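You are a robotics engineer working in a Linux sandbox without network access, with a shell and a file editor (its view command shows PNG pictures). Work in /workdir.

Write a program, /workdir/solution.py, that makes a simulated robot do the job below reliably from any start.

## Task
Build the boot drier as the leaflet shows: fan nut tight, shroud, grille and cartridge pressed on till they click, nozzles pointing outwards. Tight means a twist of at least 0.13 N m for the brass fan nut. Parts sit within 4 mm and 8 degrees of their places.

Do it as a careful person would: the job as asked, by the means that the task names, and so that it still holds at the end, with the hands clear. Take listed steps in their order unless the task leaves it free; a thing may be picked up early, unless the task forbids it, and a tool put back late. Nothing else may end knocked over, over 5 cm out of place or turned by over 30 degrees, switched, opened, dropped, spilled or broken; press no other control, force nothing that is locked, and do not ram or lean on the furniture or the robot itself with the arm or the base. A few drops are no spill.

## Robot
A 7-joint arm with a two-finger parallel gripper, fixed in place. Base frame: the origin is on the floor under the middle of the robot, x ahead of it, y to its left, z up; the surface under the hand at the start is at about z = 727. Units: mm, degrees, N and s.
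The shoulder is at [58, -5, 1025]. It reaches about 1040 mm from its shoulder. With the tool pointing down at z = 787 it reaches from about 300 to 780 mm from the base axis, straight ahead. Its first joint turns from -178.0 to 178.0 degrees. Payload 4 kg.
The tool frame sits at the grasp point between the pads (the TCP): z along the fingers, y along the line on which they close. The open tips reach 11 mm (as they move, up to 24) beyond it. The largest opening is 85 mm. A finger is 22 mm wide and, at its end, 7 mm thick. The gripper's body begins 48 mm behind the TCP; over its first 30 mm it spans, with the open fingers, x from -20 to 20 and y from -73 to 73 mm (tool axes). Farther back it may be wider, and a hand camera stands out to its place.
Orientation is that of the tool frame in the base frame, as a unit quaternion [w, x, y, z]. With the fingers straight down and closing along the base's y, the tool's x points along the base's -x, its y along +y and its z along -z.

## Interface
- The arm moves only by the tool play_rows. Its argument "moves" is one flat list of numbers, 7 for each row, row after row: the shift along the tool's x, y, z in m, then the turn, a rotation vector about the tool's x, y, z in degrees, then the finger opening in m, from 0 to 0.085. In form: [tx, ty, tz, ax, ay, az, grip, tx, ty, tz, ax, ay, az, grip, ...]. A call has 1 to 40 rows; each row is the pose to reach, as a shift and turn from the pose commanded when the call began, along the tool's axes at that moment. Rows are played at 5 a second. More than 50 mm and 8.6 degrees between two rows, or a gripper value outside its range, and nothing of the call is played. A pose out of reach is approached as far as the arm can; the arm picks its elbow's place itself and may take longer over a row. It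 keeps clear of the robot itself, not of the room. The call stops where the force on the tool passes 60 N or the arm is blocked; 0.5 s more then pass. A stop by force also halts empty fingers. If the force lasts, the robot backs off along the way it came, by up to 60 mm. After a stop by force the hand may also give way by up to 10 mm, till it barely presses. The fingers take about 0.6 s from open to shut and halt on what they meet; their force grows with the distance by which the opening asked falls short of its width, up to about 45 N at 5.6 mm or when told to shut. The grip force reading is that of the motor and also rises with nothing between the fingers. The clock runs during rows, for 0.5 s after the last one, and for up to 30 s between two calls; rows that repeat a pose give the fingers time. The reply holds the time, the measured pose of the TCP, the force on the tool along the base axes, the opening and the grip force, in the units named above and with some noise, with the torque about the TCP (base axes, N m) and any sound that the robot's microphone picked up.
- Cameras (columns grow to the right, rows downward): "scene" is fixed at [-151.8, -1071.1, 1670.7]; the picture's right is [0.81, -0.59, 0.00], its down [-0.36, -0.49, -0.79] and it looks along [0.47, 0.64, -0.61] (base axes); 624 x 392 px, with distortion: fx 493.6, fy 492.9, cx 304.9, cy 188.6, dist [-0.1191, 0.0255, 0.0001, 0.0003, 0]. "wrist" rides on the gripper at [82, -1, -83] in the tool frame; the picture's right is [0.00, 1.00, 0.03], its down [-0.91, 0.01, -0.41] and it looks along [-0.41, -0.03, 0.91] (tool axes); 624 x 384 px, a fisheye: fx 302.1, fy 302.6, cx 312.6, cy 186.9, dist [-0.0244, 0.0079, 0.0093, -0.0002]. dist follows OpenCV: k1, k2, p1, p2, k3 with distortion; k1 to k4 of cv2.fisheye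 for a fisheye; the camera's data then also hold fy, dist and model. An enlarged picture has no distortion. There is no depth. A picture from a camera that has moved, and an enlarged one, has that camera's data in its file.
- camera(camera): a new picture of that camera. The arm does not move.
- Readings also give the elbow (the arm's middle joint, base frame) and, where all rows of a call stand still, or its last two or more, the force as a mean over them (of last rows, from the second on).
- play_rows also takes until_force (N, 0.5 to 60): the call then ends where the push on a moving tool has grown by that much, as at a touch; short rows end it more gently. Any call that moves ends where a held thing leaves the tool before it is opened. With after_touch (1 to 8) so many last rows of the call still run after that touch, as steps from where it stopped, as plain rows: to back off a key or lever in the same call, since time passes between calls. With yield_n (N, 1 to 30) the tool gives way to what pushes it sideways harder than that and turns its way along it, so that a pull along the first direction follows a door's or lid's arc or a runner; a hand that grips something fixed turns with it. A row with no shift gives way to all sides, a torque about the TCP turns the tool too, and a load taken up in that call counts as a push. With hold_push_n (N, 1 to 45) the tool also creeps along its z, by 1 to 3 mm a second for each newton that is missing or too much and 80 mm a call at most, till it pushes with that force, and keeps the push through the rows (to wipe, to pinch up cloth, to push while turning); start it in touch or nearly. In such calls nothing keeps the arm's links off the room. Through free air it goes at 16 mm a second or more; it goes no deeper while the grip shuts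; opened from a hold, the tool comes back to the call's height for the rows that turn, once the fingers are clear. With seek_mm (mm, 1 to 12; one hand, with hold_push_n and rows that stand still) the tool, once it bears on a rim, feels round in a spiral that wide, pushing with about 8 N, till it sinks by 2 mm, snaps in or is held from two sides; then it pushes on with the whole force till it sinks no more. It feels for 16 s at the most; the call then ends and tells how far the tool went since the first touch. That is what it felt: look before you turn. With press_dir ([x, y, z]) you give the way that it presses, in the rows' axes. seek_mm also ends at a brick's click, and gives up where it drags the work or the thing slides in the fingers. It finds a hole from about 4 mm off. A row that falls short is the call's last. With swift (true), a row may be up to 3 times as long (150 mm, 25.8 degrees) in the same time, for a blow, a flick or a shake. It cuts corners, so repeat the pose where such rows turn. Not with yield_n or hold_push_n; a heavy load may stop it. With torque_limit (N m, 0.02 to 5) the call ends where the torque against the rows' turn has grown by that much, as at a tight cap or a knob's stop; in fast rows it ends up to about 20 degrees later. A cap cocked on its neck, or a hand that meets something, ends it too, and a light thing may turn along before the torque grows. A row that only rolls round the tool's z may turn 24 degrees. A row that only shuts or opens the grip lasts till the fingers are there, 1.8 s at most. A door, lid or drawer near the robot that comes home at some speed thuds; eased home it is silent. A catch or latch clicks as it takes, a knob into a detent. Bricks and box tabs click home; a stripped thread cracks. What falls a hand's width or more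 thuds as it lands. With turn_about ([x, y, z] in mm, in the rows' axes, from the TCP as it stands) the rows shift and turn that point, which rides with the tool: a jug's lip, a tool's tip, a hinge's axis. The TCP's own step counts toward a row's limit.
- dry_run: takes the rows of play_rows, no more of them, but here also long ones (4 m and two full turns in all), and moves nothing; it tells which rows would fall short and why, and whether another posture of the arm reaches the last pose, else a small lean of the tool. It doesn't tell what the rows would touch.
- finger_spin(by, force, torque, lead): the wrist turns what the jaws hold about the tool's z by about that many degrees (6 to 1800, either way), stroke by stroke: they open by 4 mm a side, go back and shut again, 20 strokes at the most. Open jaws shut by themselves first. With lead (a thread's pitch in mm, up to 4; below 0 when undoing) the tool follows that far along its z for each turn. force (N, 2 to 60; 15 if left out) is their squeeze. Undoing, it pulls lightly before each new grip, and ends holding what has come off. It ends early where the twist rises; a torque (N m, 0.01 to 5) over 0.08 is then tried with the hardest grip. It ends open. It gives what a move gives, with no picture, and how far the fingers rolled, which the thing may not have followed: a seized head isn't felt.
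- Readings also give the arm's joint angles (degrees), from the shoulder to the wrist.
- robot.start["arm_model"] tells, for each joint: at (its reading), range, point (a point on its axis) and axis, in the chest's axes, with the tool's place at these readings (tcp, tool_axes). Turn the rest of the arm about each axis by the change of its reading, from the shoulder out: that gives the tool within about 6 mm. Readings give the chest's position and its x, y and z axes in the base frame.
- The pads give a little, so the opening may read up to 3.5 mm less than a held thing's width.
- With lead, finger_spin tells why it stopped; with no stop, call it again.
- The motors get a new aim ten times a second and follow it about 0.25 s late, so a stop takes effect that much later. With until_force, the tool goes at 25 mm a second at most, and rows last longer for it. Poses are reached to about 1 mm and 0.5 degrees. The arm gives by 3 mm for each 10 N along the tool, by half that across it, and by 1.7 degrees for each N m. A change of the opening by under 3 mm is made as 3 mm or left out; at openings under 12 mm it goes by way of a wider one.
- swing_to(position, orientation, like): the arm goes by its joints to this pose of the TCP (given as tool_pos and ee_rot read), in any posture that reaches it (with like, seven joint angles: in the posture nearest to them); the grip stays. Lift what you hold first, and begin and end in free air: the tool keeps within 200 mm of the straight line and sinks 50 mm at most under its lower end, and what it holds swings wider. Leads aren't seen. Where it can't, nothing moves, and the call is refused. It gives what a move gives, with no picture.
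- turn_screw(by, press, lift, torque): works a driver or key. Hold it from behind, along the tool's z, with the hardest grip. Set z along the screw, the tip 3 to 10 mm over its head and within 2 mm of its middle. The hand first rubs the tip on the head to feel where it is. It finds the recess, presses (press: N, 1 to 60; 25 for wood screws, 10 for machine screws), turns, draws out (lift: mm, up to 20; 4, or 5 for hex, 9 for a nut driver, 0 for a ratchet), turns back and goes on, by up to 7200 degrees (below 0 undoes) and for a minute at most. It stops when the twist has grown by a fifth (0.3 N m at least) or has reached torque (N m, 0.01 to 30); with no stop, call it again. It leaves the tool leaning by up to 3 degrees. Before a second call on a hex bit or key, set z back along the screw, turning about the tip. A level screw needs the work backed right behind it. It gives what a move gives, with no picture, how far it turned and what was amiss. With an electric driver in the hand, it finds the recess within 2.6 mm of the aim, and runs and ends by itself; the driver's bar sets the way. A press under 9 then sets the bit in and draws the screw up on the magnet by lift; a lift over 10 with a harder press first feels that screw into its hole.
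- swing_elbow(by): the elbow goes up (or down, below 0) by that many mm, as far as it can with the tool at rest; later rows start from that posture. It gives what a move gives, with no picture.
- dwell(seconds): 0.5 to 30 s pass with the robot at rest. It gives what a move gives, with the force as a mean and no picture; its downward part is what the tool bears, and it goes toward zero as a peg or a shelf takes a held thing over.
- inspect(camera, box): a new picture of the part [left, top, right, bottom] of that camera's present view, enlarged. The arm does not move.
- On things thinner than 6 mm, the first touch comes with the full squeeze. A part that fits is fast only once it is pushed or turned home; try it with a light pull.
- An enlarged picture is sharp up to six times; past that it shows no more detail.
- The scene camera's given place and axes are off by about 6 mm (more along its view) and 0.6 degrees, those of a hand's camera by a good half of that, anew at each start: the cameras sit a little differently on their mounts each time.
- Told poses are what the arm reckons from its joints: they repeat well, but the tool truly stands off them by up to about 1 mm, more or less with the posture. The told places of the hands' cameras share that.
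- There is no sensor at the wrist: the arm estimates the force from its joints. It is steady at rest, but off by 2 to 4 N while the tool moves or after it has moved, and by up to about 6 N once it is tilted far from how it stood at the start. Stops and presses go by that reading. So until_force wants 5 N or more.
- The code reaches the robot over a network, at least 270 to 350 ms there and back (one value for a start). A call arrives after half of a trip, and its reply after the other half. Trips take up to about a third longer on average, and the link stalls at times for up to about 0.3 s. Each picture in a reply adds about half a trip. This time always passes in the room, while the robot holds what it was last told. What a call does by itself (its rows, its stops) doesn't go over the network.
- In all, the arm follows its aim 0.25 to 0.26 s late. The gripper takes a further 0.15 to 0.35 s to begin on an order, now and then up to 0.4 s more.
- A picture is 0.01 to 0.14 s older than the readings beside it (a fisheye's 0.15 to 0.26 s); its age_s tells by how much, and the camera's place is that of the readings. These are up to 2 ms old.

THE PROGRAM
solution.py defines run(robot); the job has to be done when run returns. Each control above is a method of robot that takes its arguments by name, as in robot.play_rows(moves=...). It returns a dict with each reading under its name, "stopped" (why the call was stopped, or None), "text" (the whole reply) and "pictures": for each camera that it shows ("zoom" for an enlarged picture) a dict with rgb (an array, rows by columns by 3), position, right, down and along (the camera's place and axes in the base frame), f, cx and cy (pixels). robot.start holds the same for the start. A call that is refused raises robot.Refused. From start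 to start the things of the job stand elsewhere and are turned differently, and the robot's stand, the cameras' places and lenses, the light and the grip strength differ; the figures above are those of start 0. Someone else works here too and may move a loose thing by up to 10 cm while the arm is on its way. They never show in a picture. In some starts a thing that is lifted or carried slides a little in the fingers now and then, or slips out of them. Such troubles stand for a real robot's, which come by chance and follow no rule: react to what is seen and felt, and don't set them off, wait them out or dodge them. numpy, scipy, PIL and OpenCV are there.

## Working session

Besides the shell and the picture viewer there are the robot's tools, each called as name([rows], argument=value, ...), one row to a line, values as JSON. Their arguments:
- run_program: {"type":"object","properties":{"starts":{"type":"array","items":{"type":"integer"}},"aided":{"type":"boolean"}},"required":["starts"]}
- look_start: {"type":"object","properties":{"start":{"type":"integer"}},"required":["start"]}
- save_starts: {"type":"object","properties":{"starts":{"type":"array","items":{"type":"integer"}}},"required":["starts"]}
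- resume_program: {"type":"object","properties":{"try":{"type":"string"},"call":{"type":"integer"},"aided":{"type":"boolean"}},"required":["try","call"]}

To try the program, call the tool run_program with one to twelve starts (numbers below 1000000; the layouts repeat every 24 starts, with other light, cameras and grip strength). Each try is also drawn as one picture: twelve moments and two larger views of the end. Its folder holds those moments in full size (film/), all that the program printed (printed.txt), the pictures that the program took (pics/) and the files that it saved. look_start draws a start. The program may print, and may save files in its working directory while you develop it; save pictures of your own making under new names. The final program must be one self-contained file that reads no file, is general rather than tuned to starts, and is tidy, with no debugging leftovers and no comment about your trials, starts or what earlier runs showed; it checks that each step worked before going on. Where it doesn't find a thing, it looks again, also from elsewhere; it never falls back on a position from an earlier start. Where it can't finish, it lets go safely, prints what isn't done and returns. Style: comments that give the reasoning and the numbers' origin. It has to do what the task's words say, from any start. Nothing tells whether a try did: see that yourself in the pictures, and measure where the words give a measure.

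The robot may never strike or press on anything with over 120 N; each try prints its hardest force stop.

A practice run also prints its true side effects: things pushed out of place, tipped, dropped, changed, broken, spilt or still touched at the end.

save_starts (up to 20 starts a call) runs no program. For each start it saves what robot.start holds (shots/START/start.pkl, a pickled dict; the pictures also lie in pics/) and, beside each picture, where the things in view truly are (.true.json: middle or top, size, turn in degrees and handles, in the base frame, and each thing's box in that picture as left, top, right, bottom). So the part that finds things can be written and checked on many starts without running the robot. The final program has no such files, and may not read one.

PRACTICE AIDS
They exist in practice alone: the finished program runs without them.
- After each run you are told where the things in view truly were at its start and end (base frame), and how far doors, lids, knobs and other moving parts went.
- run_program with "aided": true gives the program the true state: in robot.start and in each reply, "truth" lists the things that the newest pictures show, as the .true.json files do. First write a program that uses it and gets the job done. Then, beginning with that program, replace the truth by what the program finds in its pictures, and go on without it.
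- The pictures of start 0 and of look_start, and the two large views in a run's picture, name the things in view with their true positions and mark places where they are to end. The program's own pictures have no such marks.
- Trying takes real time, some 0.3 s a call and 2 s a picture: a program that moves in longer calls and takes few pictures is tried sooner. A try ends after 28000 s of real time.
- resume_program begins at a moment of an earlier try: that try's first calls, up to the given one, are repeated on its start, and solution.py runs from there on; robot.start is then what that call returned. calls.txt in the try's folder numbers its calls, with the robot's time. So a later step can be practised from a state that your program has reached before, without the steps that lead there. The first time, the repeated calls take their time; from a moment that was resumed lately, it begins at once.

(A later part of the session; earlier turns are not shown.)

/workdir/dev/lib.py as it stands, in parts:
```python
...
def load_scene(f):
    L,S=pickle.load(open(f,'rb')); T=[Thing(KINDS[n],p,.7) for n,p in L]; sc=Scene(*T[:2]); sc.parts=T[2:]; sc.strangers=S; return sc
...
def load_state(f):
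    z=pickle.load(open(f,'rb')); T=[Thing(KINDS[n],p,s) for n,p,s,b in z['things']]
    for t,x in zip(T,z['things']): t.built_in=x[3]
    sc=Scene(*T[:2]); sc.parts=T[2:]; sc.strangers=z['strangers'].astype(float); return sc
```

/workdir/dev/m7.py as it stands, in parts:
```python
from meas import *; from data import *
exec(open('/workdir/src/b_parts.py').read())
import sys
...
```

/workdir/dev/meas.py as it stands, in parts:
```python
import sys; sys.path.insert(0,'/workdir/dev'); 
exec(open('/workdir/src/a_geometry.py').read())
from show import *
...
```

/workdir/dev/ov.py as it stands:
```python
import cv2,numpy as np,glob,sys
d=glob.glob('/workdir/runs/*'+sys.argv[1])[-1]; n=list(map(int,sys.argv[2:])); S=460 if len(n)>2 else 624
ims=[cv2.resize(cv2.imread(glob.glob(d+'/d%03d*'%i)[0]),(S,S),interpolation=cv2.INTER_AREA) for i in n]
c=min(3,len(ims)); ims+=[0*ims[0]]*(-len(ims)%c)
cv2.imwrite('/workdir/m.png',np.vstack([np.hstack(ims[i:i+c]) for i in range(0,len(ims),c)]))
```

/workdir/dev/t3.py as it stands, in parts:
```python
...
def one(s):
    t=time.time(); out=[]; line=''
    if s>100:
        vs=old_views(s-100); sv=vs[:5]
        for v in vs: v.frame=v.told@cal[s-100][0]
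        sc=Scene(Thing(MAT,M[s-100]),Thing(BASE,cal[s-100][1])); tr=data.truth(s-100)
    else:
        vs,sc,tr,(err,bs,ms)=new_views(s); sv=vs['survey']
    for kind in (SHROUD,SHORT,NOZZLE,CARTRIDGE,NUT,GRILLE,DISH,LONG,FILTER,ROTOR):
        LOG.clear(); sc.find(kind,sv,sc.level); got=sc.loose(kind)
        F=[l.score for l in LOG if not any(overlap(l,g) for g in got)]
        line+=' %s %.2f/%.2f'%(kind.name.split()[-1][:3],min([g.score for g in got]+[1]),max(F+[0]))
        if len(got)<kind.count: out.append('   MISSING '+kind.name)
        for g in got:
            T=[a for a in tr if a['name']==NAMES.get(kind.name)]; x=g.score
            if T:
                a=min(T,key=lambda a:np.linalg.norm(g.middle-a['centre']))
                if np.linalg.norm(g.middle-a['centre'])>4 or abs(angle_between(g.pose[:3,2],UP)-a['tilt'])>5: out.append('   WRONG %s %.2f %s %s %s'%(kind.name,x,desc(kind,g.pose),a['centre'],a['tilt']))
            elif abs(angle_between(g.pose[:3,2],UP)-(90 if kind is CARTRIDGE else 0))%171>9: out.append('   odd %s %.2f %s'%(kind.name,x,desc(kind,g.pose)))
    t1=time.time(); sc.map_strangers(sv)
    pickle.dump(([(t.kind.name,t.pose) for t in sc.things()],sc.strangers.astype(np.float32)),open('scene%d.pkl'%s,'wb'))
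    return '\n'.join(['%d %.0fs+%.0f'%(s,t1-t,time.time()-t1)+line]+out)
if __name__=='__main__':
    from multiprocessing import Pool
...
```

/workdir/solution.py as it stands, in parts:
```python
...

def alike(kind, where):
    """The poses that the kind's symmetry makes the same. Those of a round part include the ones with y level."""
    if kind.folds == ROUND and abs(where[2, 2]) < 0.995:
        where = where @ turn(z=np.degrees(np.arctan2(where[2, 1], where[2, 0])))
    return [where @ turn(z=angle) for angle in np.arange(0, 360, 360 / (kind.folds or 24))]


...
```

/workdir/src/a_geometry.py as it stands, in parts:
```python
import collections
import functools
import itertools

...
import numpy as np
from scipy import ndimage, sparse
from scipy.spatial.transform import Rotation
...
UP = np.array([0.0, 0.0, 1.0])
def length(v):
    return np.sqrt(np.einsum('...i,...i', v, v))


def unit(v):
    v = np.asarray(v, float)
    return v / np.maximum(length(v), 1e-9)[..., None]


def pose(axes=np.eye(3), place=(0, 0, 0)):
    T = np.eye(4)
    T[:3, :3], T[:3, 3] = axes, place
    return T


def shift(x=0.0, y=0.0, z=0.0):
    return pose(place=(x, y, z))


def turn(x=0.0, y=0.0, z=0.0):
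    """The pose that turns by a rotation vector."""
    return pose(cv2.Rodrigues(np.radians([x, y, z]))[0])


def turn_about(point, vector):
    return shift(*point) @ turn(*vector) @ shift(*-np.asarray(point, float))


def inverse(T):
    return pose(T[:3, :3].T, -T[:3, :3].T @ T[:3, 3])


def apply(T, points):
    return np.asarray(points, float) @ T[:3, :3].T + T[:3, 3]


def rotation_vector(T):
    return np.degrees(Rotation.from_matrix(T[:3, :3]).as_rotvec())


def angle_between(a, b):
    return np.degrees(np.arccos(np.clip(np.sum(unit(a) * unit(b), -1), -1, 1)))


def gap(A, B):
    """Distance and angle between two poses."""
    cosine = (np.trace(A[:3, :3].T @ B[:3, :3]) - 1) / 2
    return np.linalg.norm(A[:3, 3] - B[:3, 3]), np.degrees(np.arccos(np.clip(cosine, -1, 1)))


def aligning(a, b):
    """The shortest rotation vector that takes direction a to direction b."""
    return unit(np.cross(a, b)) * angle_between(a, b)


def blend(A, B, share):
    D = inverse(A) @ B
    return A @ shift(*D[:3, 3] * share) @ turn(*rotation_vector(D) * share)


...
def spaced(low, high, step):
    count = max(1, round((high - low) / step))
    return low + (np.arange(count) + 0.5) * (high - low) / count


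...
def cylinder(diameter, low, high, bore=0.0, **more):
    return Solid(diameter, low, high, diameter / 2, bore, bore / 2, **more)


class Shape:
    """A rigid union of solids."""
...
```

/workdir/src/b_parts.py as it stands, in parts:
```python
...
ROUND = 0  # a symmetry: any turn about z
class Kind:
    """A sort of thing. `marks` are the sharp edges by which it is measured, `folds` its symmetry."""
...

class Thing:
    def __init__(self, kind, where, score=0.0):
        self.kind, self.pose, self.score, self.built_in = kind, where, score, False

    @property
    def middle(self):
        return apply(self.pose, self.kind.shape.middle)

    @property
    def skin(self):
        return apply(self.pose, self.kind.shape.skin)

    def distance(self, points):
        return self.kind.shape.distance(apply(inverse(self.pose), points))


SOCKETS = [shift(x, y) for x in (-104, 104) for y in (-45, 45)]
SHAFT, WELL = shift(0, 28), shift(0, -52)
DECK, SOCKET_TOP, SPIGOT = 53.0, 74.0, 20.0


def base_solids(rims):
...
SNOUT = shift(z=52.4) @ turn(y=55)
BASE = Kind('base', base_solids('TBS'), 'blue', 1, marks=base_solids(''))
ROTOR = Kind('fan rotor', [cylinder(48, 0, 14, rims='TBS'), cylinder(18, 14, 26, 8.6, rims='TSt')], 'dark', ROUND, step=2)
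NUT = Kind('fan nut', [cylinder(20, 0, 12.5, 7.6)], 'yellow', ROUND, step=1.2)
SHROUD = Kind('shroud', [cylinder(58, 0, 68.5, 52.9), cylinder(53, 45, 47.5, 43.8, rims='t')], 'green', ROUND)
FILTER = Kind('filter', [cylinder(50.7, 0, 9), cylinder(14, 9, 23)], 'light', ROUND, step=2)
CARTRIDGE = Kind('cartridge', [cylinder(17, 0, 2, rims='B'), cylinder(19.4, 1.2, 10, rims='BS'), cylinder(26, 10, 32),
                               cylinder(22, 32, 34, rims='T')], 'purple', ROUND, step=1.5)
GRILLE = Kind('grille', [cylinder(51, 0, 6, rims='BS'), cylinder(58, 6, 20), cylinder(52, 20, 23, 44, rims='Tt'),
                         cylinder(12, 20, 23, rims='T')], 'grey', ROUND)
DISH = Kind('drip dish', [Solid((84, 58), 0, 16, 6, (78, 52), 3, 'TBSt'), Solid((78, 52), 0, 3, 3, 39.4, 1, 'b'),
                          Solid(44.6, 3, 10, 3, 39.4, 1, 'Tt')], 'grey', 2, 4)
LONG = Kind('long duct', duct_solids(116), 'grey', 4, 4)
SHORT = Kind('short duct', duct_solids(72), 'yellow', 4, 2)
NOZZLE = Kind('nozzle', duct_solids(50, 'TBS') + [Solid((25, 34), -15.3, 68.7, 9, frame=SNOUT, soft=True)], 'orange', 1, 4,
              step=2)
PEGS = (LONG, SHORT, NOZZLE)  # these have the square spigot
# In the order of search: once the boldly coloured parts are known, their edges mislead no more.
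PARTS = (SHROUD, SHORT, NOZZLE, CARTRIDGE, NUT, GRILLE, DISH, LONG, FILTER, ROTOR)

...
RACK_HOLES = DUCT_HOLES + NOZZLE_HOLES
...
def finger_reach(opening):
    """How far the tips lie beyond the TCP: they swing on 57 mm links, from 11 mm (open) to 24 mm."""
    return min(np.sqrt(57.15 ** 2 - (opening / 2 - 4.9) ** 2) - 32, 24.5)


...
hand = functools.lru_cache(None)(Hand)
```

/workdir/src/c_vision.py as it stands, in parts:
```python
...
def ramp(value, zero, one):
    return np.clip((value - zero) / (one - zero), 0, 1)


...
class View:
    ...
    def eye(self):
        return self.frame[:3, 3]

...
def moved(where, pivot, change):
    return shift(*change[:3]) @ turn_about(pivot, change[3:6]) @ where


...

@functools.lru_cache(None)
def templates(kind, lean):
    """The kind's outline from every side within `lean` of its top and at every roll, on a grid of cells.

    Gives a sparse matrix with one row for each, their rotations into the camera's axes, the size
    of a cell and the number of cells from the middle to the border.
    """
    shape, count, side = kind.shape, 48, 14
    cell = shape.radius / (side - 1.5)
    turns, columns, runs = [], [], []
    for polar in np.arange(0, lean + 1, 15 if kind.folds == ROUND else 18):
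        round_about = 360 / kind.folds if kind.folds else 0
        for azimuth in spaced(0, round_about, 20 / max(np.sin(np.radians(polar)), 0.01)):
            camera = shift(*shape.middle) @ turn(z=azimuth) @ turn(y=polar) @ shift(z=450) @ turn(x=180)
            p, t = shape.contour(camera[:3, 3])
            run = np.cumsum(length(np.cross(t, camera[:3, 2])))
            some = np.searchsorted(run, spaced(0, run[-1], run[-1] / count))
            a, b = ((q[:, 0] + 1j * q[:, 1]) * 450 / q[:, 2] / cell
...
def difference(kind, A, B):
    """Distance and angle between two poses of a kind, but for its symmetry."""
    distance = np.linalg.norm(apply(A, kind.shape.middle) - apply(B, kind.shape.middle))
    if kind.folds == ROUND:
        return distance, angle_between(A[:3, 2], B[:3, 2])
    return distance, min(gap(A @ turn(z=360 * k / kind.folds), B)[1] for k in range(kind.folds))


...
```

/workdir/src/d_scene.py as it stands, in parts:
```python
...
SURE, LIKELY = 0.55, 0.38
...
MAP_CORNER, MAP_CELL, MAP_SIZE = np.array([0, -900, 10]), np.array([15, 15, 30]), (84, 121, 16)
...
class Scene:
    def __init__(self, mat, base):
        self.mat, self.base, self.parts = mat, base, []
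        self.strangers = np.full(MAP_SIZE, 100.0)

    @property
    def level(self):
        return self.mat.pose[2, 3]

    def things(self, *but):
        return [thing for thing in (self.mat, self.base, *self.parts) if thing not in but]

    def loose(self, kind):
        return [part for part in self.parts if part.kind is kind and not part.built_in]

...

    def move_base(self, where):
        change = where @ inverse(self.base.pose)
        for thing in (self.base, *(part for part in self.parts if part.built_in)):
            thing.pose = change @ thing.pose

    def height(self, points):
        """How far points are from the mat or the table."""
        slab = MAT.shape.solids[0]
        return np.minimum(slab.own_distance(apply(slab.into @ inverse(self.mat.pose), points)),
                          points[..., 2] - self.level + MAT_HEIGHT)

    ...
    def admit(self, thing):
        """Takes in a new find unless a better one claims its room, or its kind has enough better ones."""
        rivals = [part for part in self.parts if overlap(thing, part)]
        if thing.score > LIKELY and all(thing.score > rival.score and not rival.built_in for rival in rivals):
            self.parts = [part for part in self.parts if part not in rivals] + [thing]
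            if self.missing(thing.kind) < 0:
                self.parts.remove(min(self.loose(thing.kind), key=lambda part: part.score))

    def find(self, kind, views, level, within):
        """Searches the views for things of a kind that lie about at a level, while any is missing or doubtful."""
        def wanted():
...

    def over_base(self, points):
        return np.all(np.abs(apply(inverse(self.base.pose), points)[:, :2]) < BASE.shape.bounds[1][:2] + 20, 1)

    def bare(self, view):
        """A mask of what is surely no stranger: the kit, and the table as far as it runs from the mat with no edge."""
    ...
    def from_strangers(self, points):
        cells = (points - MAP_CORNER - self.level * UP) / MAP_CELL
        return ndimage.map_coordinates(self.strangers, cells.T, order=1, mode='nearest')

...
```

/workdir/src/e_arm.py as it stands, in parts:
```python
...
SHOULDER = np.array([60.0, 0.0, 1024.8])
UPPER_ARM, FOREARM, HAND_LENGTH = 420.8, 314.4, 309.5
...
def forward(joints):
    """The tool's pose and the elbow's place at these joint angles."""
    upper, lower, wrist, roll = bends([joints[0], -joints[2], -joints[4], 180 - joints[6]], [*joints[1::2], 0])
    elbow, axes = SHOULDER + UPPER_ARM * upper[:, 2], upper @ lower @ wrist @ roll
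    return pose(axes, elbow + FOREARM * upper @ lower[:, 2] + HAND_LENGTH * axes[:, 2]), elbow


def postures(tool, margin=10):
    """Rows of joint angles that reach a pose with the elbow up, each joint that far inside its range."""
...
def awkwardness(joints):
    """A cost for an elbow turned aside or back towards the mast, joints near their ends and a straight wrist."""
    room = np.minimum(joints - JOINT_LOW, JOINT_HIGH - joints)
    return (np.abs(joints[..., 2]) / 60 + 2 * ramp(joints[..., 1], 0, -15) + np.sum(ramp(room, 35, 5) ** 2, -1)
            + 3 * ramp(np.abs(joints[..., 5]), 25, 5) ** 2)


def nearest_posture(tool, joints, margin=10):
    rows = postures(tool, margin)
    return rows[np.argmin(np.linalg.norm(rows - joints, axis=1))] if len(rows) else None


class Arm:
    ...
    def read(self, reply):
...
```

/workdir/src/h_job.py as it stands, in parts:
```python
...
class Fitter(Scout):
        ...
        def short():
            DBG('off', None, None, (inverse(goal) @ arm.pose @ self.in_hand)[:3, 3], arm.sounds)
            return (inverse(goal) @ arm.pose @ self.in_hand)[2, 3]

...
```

View /workdir/m.png

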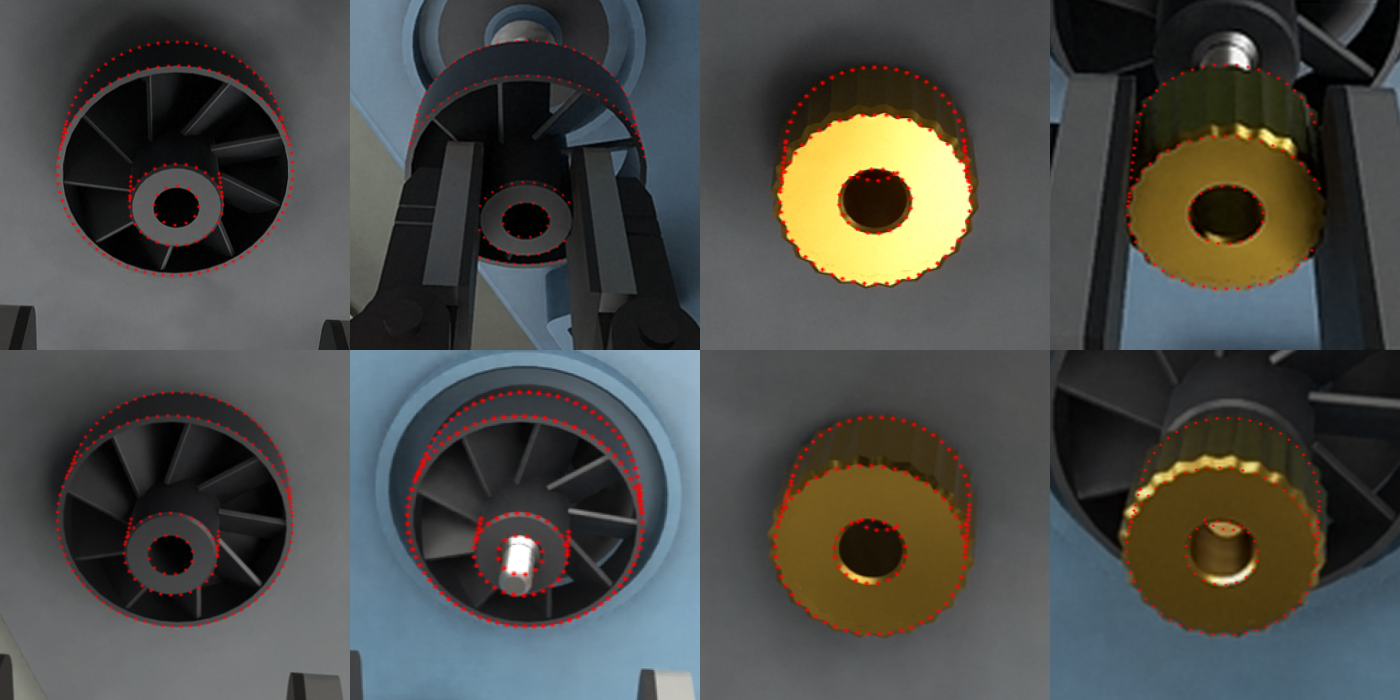

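```bash
cd /workdir
python - <<'E'
import re
p='src/b_parts.py'; s=open(p).read()
s=s.replace("NUT = Kind('fan nut', [cylinder(20, 0, 12.5, 7.6)], 'yellow', ROUND, step=1.2)",
"NUT = Kind('fan nut', [cylinder(21.2, 0.4, 12, 7.6, rims='BSb'), cylinder(20.3, 12, 12.5, 7.6, rims='Tt')], 'yellow', ROUND,\n           step=1.2)")
s=s.replace("""class Thing:
    def __init__(self, kind, where, score=0.0):
        self.kind, self.pose, self.score, self.built_in = kind, where, score, False
""","""class Thing:
    def __init__(self, kind, where, score=0.0):
        self.kind, self.pose, self.score = kind, where, score
        self.clicked = self.built_in = False
""")
open(p,'w').write(s)

p='src/c_vision.py'; s=open(p).read()
s=s.replace("""    return shift(*change[:3]) @ turn_about(pivot, change[3:6]) @ where
""","""    where = shift(*change[:3]) @ turn_about(pivot, change[3:6]) @ where
    return shift(*where[:3, 3]) @ turn(*rotation_vector(where))  # built anew, so that rounding errors don't pile up
""")
open(p,'w').write(s)

p='src/d_scene.py'; s=open(p).read()
s=s.replace("""        self.strangers = np.full(MAP_SIZE, 100.0)
""","""        self.strangers = np.full(MAP_SIZE, 100.0)
        self.hints = []  # finds that were too poor to be believed
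        self.failures = []  # poses of the tool at which a grip went wrong
""")
s=s.replace("""    def move_base(self, where):
        change = where @ inverse(self.base.pose)
        for thing in (self.base, *(part for part in self.parts if part.built_in)):
            thing.pose = change @ thing.pose
""","""    def move(self, thing, where):
        \"\"\"Corrects a thing's pose. The base takes along all that is on it.\"\"\"
        for part in [part for part in self.parts if thing is self.base and self.on_base(part)]:
            part.pose = where @ inverse(thing.pose) @ part.pose
        thing.pose = where

    def over_base(self, points):
        return np.all(np.abs(apply(inverse(self.base.pose), points)[..., :2]) < BASE.shape.bounds[1][:2] + 10, -1)

    def on_base(self, part):
        return self.over_base(part.middle) and apply(inverse(self.base.pose), part.skin)[:, 2].min() > DECK - 10
""")
s=s.replace("""    def over_base(self, points):
        return np.all(np.abs(apply(inverse(self.base.pose), points)[:, :2]) < BASE.shape.bounds[1][:2] + 20, 1)

""","")
s=s.replace("""                self.parts.remove(min(self.loose(thing.kind), key=lambda part: part.score))
""","""                self.parts.remove(min(self.loose(thing.kind), key=lambda part: part.score))
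        elif thing.score > LIKELY / 3 and not rivals:
            self.hints.append(thing)
""")
open(p,'w').write(s)
E
cat > src/f_planning.py <<'E'


# ---------------------------------------------------------------------------
# Planning: where the hand has room, how it can hold a part, and its way there.
# A cost of 1 is a slight drawback, such as a hand that leans by 60 degrees.
# ---------------------------------------------------------------------------

HOVER = 55.0  # the hand goes straight over this last stretch; that is more than any part is sunk or overlapped
AMPLE = 25.0  # room beyond this is all the same
EASY, HOPELESS = 4.0, 16.0  # costs of a move
FOREARM_SHAPE = Shape([cylinder(100, -50, FOREARM + 50)], 15)

# Where the pads can hold a part: a frame midway between them whose y is the way they close, the width there,
# how far the tips may go past that point (most first; less lets the hand lean more), and a cost.
Grip = collections.namedtuple('Grip', 'frame width depths cost')


def grips(frame, width, depths, cost=0.0):
    """A grip, and the same with the hand the other way round."""
    return [Grip(frame @ turn(z=yaw), width, depths, cost) for yaw in (0, 180)]


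def by_ends(kind):
    return grips(shift(z=kind.height / 2) @ turn(x=90), kind.height, (6, 0), 1.5)


GRIPS = {
    BASE: [Grip(socket @ shift(z=66) @ turn(z=yaw), 38, (8, 4), 0) for socket in SOCKETS for yaw in (0, 90, 180, 270)],
    ROTOR: [Grip(shift(z=21), 18, (5, 2), 0), Grip(shift(z=9), 48, (5, 2, -1), 0.3)],
    NUT: [Grip(shift(z=6.5), 21.5, (4, 1, -2), 0), *by_ends(NUT)],
    SHROUD: [Grip(shift(z=54), 58, (12, 6), 0), Grip(shift(z=34), 58, (8, 3), 1), *grips(shift(0, 27.7, 60), 3, (6,), 3),
             *by_ends(SHROUD)],
    FILTER: [Grip(shift(z=17), 14, (4, 1, -2), 0), Grip(shift(z=5), 50.7, (3, 0), 1)],
    CARTRIDGE: [Grip(shift(z=24), 26, (10, 7, 4, 2), 0), *by_ends(CARTRIDGE)],
    GRILLE: [Grip(shift(z=13), 58, (5, 2, -1, -3), 0)],
    DISH: [*(Grip(shift(x, 0, 9), 58, (5.5, 3, 0, -3), abs(x) / 40) for x in (0, -24, 24)),
           *grips(shift(40.5, 0, 11) @ turn(z=90), 3, (5, 2), 1.5)],
    LONG: [Grip(shift(z=100), 32, (12, 8, 4), 0), Grip(shift(z=70), 32, (8, 4), 1), Grip(shift(z=34), 32, (8, 4), 2)],
    SHORT: [Grip(shift(z=56), 32, (12, 8, 4), 0), Grip(shift(z=34), 32, (8, 4), 1), *by_ends(SHORT)],
    # With the camera over the snout, the snout hides the hole that the nozzle is to go in.
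    NOZZLE: [*(Grip(place @ turn(z=yaw), 34, (14, 9, 4), cost + yaw / 120)
               for place, cost in ((shift(3, 0, 54.5), 0), (shift(28, 0, 72), 0.7)) for yaw in (0, 180)),
             *(grip for y in (-6, 6) for z in (27, 31, 34) for grip in grips(shift(0, y, z) @ turn(z=90), 32, (6, 2, -1), 0.5)),
             *(grip for z in (30, 48) for grip in grips(SNOUT @ shift(z=z) @ turn(z=90), 25, (9, 5), 2))],
}

# The hand at a grip: the part's pose, the tool's, the joints, the opening with which it comes or leaves
# empty, the pose from or to which it does so, and the pose over it with the part lifted.
Stance = collections.namedtuple('Stance', 'cost part tool joints opening aside above')
Plan = collections.namedtuple('Plan', 'cost part grip pick seat place')


def alike(kind, where):
    """The poses that the kind's symmetry makes the same. Those of a round part include the ones with y level."""
    if kind.folds == ROUND and abs(where[2, 2]) < 0.995:
        where = where @ turn(z=np.degrees(np.arctan2(where[2, 1], where[2, 0])))
    return [where @ turn(z=angle) for angle in np.arange(0, 360, 360 / (kind.folds or 24))]


def lean_of(tool):
    return angle_between(tool[..., :3, 2], -UP)


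class Seat:
    """A place for a part: its poses on a thing, or on the part in another seat, and how deep it goes in or on."""

    def __init__(self, kind, under, offsets, depth=0.0):
        self.kind, self.under, self.depth, self.part = kind, under, depth, None
        self.offsets = np.reshape([same for offset in offsets for same in alike(kind, offset)], (-1, 4, 4))

    @property
    def support(self):
        return self.under.part if isinstance(self.under, Seat) else self.under

    @property
    def goals(self):
        return self.support.pose @ self.offsets

    @property
    def upward(self):
        return self.support.pose[:3, 2]

    def nearest(self, where):
        return min(self.goals, key=lambda goal: sum(gap(goal, where)))

    def holds(self, where):
        """Whether a part is in this seat, with a margin to the task's 4 mm and 8 degrees. One that clicks may stand proud yet."""
        goal = self.nearest(where)
        x, y, z = (inverse(goal) @ where)[:3, 3]
        proud = self.depth - 1.5 if self.kind in CLICKING else 3.5
        return np.hypot(x, y) < 3.5 and -10 < z < proud and difference(self.kind, goal, where)[1] < 7


def leaflet(base):
    """The seats in the leaflet's order. Within a step the far sockets come first, so that nothing is reached over."""
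    sockets = sorted(SOCKETS, key=lambda socket: -length((base.pose @ socket)[:2, 3]))
    longs = [Seat(LONG, base, [socket @ shift(z=SOCKET_TOP - SPIGOT)], SPIGOT) for socket in sockets]
    shorts = [Seat(SHORT, seat, [shift(z=LONG.height - SPIGOT)], SPIGOT) for seat in longs if seat.offsets[0, 0, 3] < 0]
    nozzles = []
    for seat in longs:
        top = next((short for short in shorts if short.under is seat), seat)
        nozzles.append(Seat(NOZZLE, top, [shift(z=top.kind.height - SPIGOT) @ turn(z=0 if top is seat else 180)], SPIGOT))
    return [Seat(ROTOR, base, [SHAFT @ shift(z=59)], 37),
            Seat(NUT, base, [SHAFT @ shift(z=85 + THREAD)], 11 - THREAD),
            Seat(SHROUD, base, [SHAFT @ shift(z=DECK)], 7),
            Seat(FILTER, base, [SHAFT @ shift(z=DECK + 47.5)], 21),
            Seat(CARTRIDGE, base, [WELL @ shift(z=54)], 10),
            Seat(GRILLE, base, [SHAFT @ shift(z=DECK + SHROUD.height - 6)], 6),
            *(Seat(DISH, base, [socket @ shift(z=DECK)], SOCKET_TOP - DECK) for socket in sockets),
            *longs, *shorts, *nozzles]


def in_the_way(scene, kind, where, but=None):
    """The loose parts that a part would meet as it is lowered to a pose."""
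    into = [inverse(shift(z=height) @ where) for height in (0, HOVER / 2, HOVER)]
    return [part for part in scene.parts if part is not but and not part.built_in
            and length(part.middle - where[:3, 3]) < 2 * kind.shape.radius + part.kind.shape.radius + HOVER
            and min(kind.shape.distance(apply(T, part.skin)).min() for T in into) < 3]


class Obstacles:
    """All that the arm has to keep clear of, but for some things."""

    def __init__(self, scene, *but):
        points = np.vstack([thing.skin for thing in scene.things(*but)])
        self.scene, self.points, self.stances = scene, points[scene.height(points) > 1], {}

    def room(self, shape, where):
        """The least distance of a shape from the table, the mat and the known things."""
        p = apply(inverse(where), self.points)
        p = p[np.all((p > shape.bounds[0] - AMPLE) & (p < shape.bounds[1] + AMPLE), 1)]
        return min(shape.distance(p).min(initial=AMPLE), self.scene.height(apply(where, shape.corners)).min())

    def intrusion(self, shape, where):
        """A cost for coming near strangers. Their map errs on the safe side, so this forbids nothing."""
        return (max(AMPLE - self.scene.from_strangers(apply(where, shape.skin)).min(), 0) / 15) ** 2

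    def crowding(self, shape, where, least):
        room = self.room(shape, where)
        return np.inf if room < least else 3 * ramp(room, least + 12, least) ** 2 + self.intrusion(shape, where)

    def forearm_crowding(self, joints):
        tool, elbow = forward(joints)
        wrist = apply(tool, -HAND_LENGTH * UP)
        return self.crowding(FOREARM_SHAPE, shift(*elbow) @ turn(*aligning(UP, wrist - elbow)), 10)

    def stance(self, kind, where, hold, width, upward):
        """How the hand can stand at a hold on a part that comes or leaves along `upward`, or None."""
        def room_if_open(shape, T):
            return min(self.room(shape, T), shape.distance(apply(inverse(T) @ where, kind.shape.skin)).min())

        tool, shut = where @ hold, hand(round(width))
        if self.room(shut.tips, tool) < 1.5:
            return None
        # The fingers open only so far that they have as much room outside as inside.
        play = max(itertools.takewhile(lambda play: room_if_open(hand(min(round(width + 3.5 * play), 96)).tips, tool) > 1,
                                       (2, 3, 5, 8, 11)), default=0)
        if not play:
            return None
        opening, above, best = min(round(width + 2 * play), 85), shift(*upward * HOVER) @ tool, None
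        cost = 3 / play + self.crowding(hand(opening).bulk, tool, 4)
        if cost == np.inf or any(self.room(shut.shape, blend(tool, above, share)) < 1.5 for share in (0.3, 0.6, 1)):
            return None
        # Better not to lift what lies under something else, nor to do again what has failed.
        cost += 3 * (self.room(kind.shape, shift(*upward * 0.8 * HOVER) @ where) < -1)
        cost += 2 * sum(np.all(np.less(gap(tool, failure), (12, 20))) for failure in self.scene.failures)
        for way in (-tool[:3, 2], unit(upward - tool[:3, 1] * (upward @ tool[:3, 1]))):
            aside = shift(*way * HOVER) @ tool
            if best or any(room_if_open(hand(opening).shape, blend(tool, aside, share)) < 1.5 for share in (0.15, 0.3, 0.6, 1)):
                continue
            ends = postures(aside), postures(above)
            for joints in sorted(postures(tool), key=awkwardness) if all(map(len, ends)) else ():
                steps = np.array([joints, *(rows[np.argmin(length(rows - joints))] for rows in ends)])
                total = cost + awkwardness(steps).max()
                if np.abs(steps - joints).max() < 35 and (not best or total < best.cost):
                    total += self.forearm_crowding(joints)
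                    if total < (best.cost if best else np.inf):
                        best = Stance(total, where, tool, joints, opening, aside, above)
        return best

    @staticmethod
    def choices(poses, hold):
        """The poses of a part that suit a hold, each with the least that it can cost, the cheapest first."""
        tools = np.asarray(poses) @ hold
        costs = [awkwardness(postures(tool)).min(initial=np.inf) if lean < 82 else np.inf
                 for tool, lean in zip(tools, lean_of(tools))]
        return sorted(zip(costs + Obstacles.slant(tools), poses), key=lambda choice: choice[0])

    @staticmethod
    def slant(tools):
        """A cost for a hand that leans, and for one finger being lower than the other."""
        return (lean_of(tools) / 60) ** 2 + 4 * tools[..., 2, 1] ** 2

    def best_stance(self, kind, poses, hold, width, upward, bound=HOPELESS):
        """The cheapest stance at one of these poses of a part, if it costs less than the bound."""
        best = None
        for least, where in self.choices(poses, hold):
            if least + 0.3 >= bound:
                break
            key = where.tobytes(), hold.tobytes()
            if key not in self.stances:
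                stance = self.stance(kind, where, hold, width, upward)
                self.stances[key] = stance and stance._replace(cost=stance.cost + self.slant(stance.tool))
            if self.stances[key] and self.stances[key].cost < bound:
                best = self.stances[key]
                bound = best.cost
        return best

    def plan(self, part, seat, bound=HOPELESS):
        """The best way to bring a part to a seat with one grip, if it costs less than the bound."""
        ends, tries, best = (np.array(alike(part.kind, part.pose)), seat.goals), [], None
        for cost, grip, hold in holds(part.kind):
            slants = [np.where(lean_of(poses @ hold) < 82, self.slant(poses @ hold), np.inf).min(initial=np.inf) for poses in ends]
            tries.append((cost + sum(slants), cost, slants[1], grip, hold))
        for least, cost, slant, grip, hold in sorted(tries, key=lambda t: t[0]):
            if least + 0.6 >= bound:
                break
            pick = self.best_stance(part.kind, ends[0], hold, grip.width, UP, bound - cost - slant - 0.3)
            place = pick and self.best_stance(part.kind, ends[1], hold, grip.width, seat.upward, bound - cost - pick.cost)
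            if place:
                best = Plan(cost + pick.cost + place.cost, part, grip, pick, seat, place)
                bound = best.cost - 0.2
        return best

    def detour(self, part, rest, seat, bound=HOPELESS):
        """The first half of the best way to a seat with a new grip at a rest, with the cost of both halves."""
        best, rest = None, copy.copy(rest)
        for _ in range(12):
            first = self.plan(part, rest, bound - 0.6)
            if not first:
                break
            second = self.plan(Thing(part.kind, first.place.part), seat, bound - first.cost)
            if second:
                best = first._replace(cost=first.cost + second.cost)
                bound = best.cost - 2
            rest.offsets = rest.offsets[[sum(difference(part.kind, goal, first.place.part)) > 1 for goal in rest.goals]]
        return best

    def rests(self, part):
        """Two seats where a part can be set down meanwhile: one upright, one on its side."""
        scene, kind = self.scene, part.kind
        grid = np.array(list(itertools.product(range(-390, 391, 30), range(-120, 121, 30), [0])))
        points = apply(scene.mat.pose, grid)[:, :2]
        room = spatial.cKDTree(self.points[:, :2]).query(points)[0]
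        # The arm has most choice at about 560 mm from its foot.
        merit = np.minimum(room, 110) - np.abs(length(points) - 560) / 6 - length(points - part.middle[:2]) / 20
        spots = []
        for i in np.argsort(-merit):
            if room[i] > kind.shape.radius + 8 and len(spots) < 3 and all(length(grid[i] - spot) > 80 for spot in spots):
                spots.append(grid[i])
        seats = []
        for faces in ([np.eye(4)], [turn(x=90), turn(x=-90)] if kind is NOZZLE else [turn(y=90)]):
            offsets = [shift(*spot) @ turn(z=yaw) @ face @ shift(*-kind.shape.middle)
                       for spot in spots for face in faces for yaw in range(0, 360, 30 if kind.folds or seats else 360)]
            offsets = [shift(z=-apply(offset, kind.shape.corners)[:, 2].min()) @ offset for offset in offsets]
            seats.append(Seat(kind, scene.mat, offsets))
        if kind in PEGS:  # these stand firmly only in a rack
            holes = [hole @ turn(z=yaw) for hole in RACK_HOLES for yaw in range(0, 360 // kind.folds, 90)]
            seats[0] = Seat(kind, scene.mat, [h for h in holes if not in_the_way(scene, kind, scene.mat.pose @ h, part)], 18)
        return seats

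    def leg_cost(self, start, end, shapes):
        """A cost for swinging from one posture to another with these (shape, pose in the tool frame) pairs."""
        distance, angle = gap(forward(start)[0], forward(end)[0])
        run = max(distance + 2 * angle, 4 * np.abs(end - start)[:6].max(), 1)
        cost = 0.5 + run / 1000
        # A part may have been moved since it was seen, so the way should lead over the tallest, too;
        # but what is carried should not have far to fall.
        lofty = LONG.height + 10 if len(shapes) == 1 else SHROUD.height
        for share in spaced(0, 1, 15 / run):
            joints = start + (end - start) * share
            tool = forward(joints)[0]
            for shape, offset in shapes:
                room = self.room(shape, tool @ offset)
                low = ramp(apply(tool @ offset, shape.corners)[:, 2].min() - self.scene.level, lofty, lofty - 60)
                cost += 1000 * (room < 1) + 3 * ramp(room, AMPLE, 0) ** 3 + 0.2 * low + self.intrusion(shape, tool @ offset) / 3
            cost += min(self.forearm_crowding(joints), 1000)
        return cost

    def route(self, start, goal, shapes, refused):
        """Stops of (pose, joints) on a clear way from one such stop to another, or None. Refused legs are left out."""
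        def aloft(tool, joints):
            for rise, inward in ((60, 0), (120, 0), (120, 60), (200, 40), (200, 130), (280, 90), (280, 220), (60, 120)):
                stop = shift(*rise * UP - inward * unit(tool[:3, 3] * (1, 1, 0))) @ tool
                near = nearest_posture(stop, joints)
                if near is not None and near[1] > -10:
                    stops.append((stop, near))
                    yield (len(stops) - 1,)

        def guess(way):
            return sum(costs.get(leg, 0.5 + gap(stops[leg[0]][0], stops[leg[1]][0])[0] / 1000) for leg in way)

        stops = [start, goal]
        ways = [list(itertools.pairwise((0, *out, *back, 1)))
                for out, back in itertools.product([(), *aloft(*start)], [(), *aloft(*goal)])]
        costs = {(0, i): np.inf for i, (_, joints) in enumerate(stops) if any(np.allclose(joints, r, atol=3) for r in refused)}
        while guess(way := min(ways, key=guess)) < 1000:
            unknown = [leg for leg in way if leg not in costs]
            if not unknown:
                return [stops[end] for _, end in way]
            costs[unknown[0]] = self.leg_cost(*(stops[i][1] for i in unknown[0]), shapes)
        return None


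def cheapest(scene, parts, planner, bound=HOPELESS):
    """The best of the plans that planner(obstacles, part, bound) makes for some parts."""
    best = None
    for part in parts:
        best = planner(Obstacles(scene, part), part, best.cost if best else bound) or best
    return best


def clear_away(scene, parts):
    """A move that takes one of these parts to an open place."""
    def planner(obstacles, part, bound):
        upright, sideways = obstacles.rests(part)
        return obstacles.plan(part, upright, bound) or obstacles.plan(part, sideways, bound)

    return cheapest(scene, parts, planner)


def next_move(scene, seat):
    """The move that does most towards filling a seat, or None."""
    # What has fallen on the base goes first, whatever it is.
    strays = [part for part in scene.parts if not part.built_in and scene.on_base(part)]
    plan = clear_away(scene, [part for part in strays if part.kind is not seat.kind])
    if plan:
        return plan
    parts = [part for part in strays if part.kind is seat.kind] or scene.loose(seat.kind)
    plan = cheapest(scene, parts, lambda obstacles, part, bound: obstacles.plan(part, seat, bound))
    if plan and plan.cost < EASY:
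        return plan
    plan = cheapest(scene, parts, lambda obstacles, part, bound: obstacles.detour(part, obstacles.rests(part)[0], seat, bound),
                    plan.cost if plan else HOPELESS) or plan
    # Failing that, a part is upside down or hemmed in: it is moved to the open, or else a neighbour is.
    neighbours = [other for other in scene.parts if not other.built_in and other not in parts
                  and any(other.distance(part.skin).min() < 30 for part in parts)]
    return plan or clear_away(scene, parts) or clear_away(scene, neighbours)
E
python - <<'E'
p='/workdir/src/f_planning.py'; s=open(p).read()
s=s.replace('''def alike(kind, where):''','''@functools.lru_cache(None)
def holds(kind):
    """Each grip at each depth and lean at which the hand is clear of the part: its cost and the tool's pose on the part."""
    found = []
    for grip, lean in itertools.product(GRIPS[kind], np.arange(-180, 180, 7.5)):
        for depth in grip.depths:
            hold = grip.frame @ turn(y=180 + lean) @ shift(z=depth - finger_reach(grip.width))
            skin = apply(inverse(hold), kind.shape.skin)
            # Some of the part's widest stretch must lie well within each pad.
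            pads = (np.abs(skin[:, 0]) < 10) & (np.abs(skin[:, 2] - finger_reach(grip.width) + 20) < 18.5)
            if (all(np.any(pads & (np.abs(side * skin[:, 1] - grip.width / 2) < 0.7)) for side in (1, -1)) or grip.width < 6) \\
                    and hand(round(grip.width + 5)).shape.distance(skin).min() > 1.5:
                found.append((grip.cost + (grip.depths[0] - depth) / 8, grip, hold))
    return found


def alike(kind, where):''')
open(p,'w').write(s)
p='/workdir/src/a_geometry.py'; s=open(p).read()
s=s.replace("import collections\n","import collections\nimport copy\n").replace("from scipy import ndimage, sparse","from scipy import ndimage, sparse, spatial")
open(p,'w').write(s)
p='/workdir/src/b_parts.py'; s=open(p).read()
s=s.replace("DECK, SOCKET_TOP, SPIGOT = 53.0, 74.0, 20.0\n","DECK, SOCKET_TOP, SPIGOT = 53.0, 74.0, 20.0\nTHREAD = 6.5  # the nut runs this far down the shaft, at 1 mm a turn (M6)\n")
s=s.replace("PEGS = (LONG, SHORT, NOZZLE)  # these have the square spigot\n","PEGS = (LONG, SHORT, NOZZLE)  # these have the square spigot\nCLICKING = {SHROUD: 48, CARTRIDGE: 0, GRILLE: 41}  # with the opening at which both finger tips stand on the part's top\n")
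open(p,'w').write(s)
E
cat > dev/t5.py <<'E'
from lib import *
def play(sc,out,seats=None):
    t=time.time()
    for seat in seats or leaflet(sc.base):
        out+=' %s:'%seat.kind.name.replace('fan ','')[:3]; p=None
        for n in range(5):
            if not sc.loose(seat.kind): out+='?'; break
            t1=time.time(); b=next_move(sc,seat)
            if not b: out+='NONE'; break
            if b.cost>2 or b.seat is not seat: out+='%s%.1f/%.0f/%.0f%s%s'%('' if b.part.kind is seat.kind else '('+b.part.kind.name+')',b.cost,lean_of(b.pick.tool),lean_of(b.place.tool),'[%.0fs]'%(time.time()-t1) if time.time()-t1>20 else '','' if b.seat is seat else '>')
            b.part.pose=b.place.part
            if b.seat is seat: p=b.part; break
        else: out+='LOOP'
        p=p or (sc.loose(seat.kind) or [None])[0]
        if p is None: p=Thing(seat.kind,None); sc.parts.append(p)
        p.pose=seat.goals[0]; p.built_in=True; seat.part=p
        if out.endswith(':'): out=out[:-5]
    return out+' %.0fs'%(time.time()-t)
def one(s):
    sc=load_scene('scene%d.pkl'%s)
    if s>100: sc.strangers[:]=100
    for p in sc.loose(NUT): p.pose=shift(*p.middle)@shift(z=-6.25)
    way=(SHOULDER-(sc.base.pose@SHAFT)[:3,3])*(1,1,0)
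    if length(way)>700: sc.base.pose=shift(*unit(way)*min(length(way)-685,45))@sc.base.pose
    return play(sc,'%d'%s)
if __name__=='__main__':
    from multiprocessing import Pool
    print({k.name:len(holds(k)) for k in GRIPS})
    for r in Pool(2).imap(one,list(map(int,sys.argv[1:]))): print(r,flush=True)
E
cd dev; OMP_NUM_THREADS=1 timeout 570 python t5.py 24 25 27 31
```

```text
{'base': 454, 'fan rotor': 148, 'fan nut': 322, 'shroud': 374, 'filter': 123, 'cartridge': 384, 'grille': 186, 'drip dish': 522, 'long duct': 250, 'short duct': 425, 'nozzle': 1838}
24 car:4.2/20/75 dri:2.9/0/0 sho:0.7/8/7>2.3/45/45 noz:3.1/53/52 noz:3.4/44/45 noz:3.0/30/60> noz:2.9/30/60> 31s
25 car:3.0/15/71 gri:10.4/39/15>2.3/45/41 dri:3.7/14/18 noz:2.8/49/52 noz:2.6/23/63 noz:2.5/19/22 noz:2.9/22/63 42s
27 nut:2.3/30/30 car:3.1/26/68 gri:3.2/20/22 dri:3.1/1/0 noz:3.1/27/30 noz:4.8/1/0[26s]>3.0/22/68 noz:2.6/36/45>3.1/30/60> 56s
31 car:2.4/15/0>2.7/22/67 dri:2.7/8/15 dri:2.1/0/0 noz:3.0/21/67 noz:2.4/5/8 noz:NONE 31s
```

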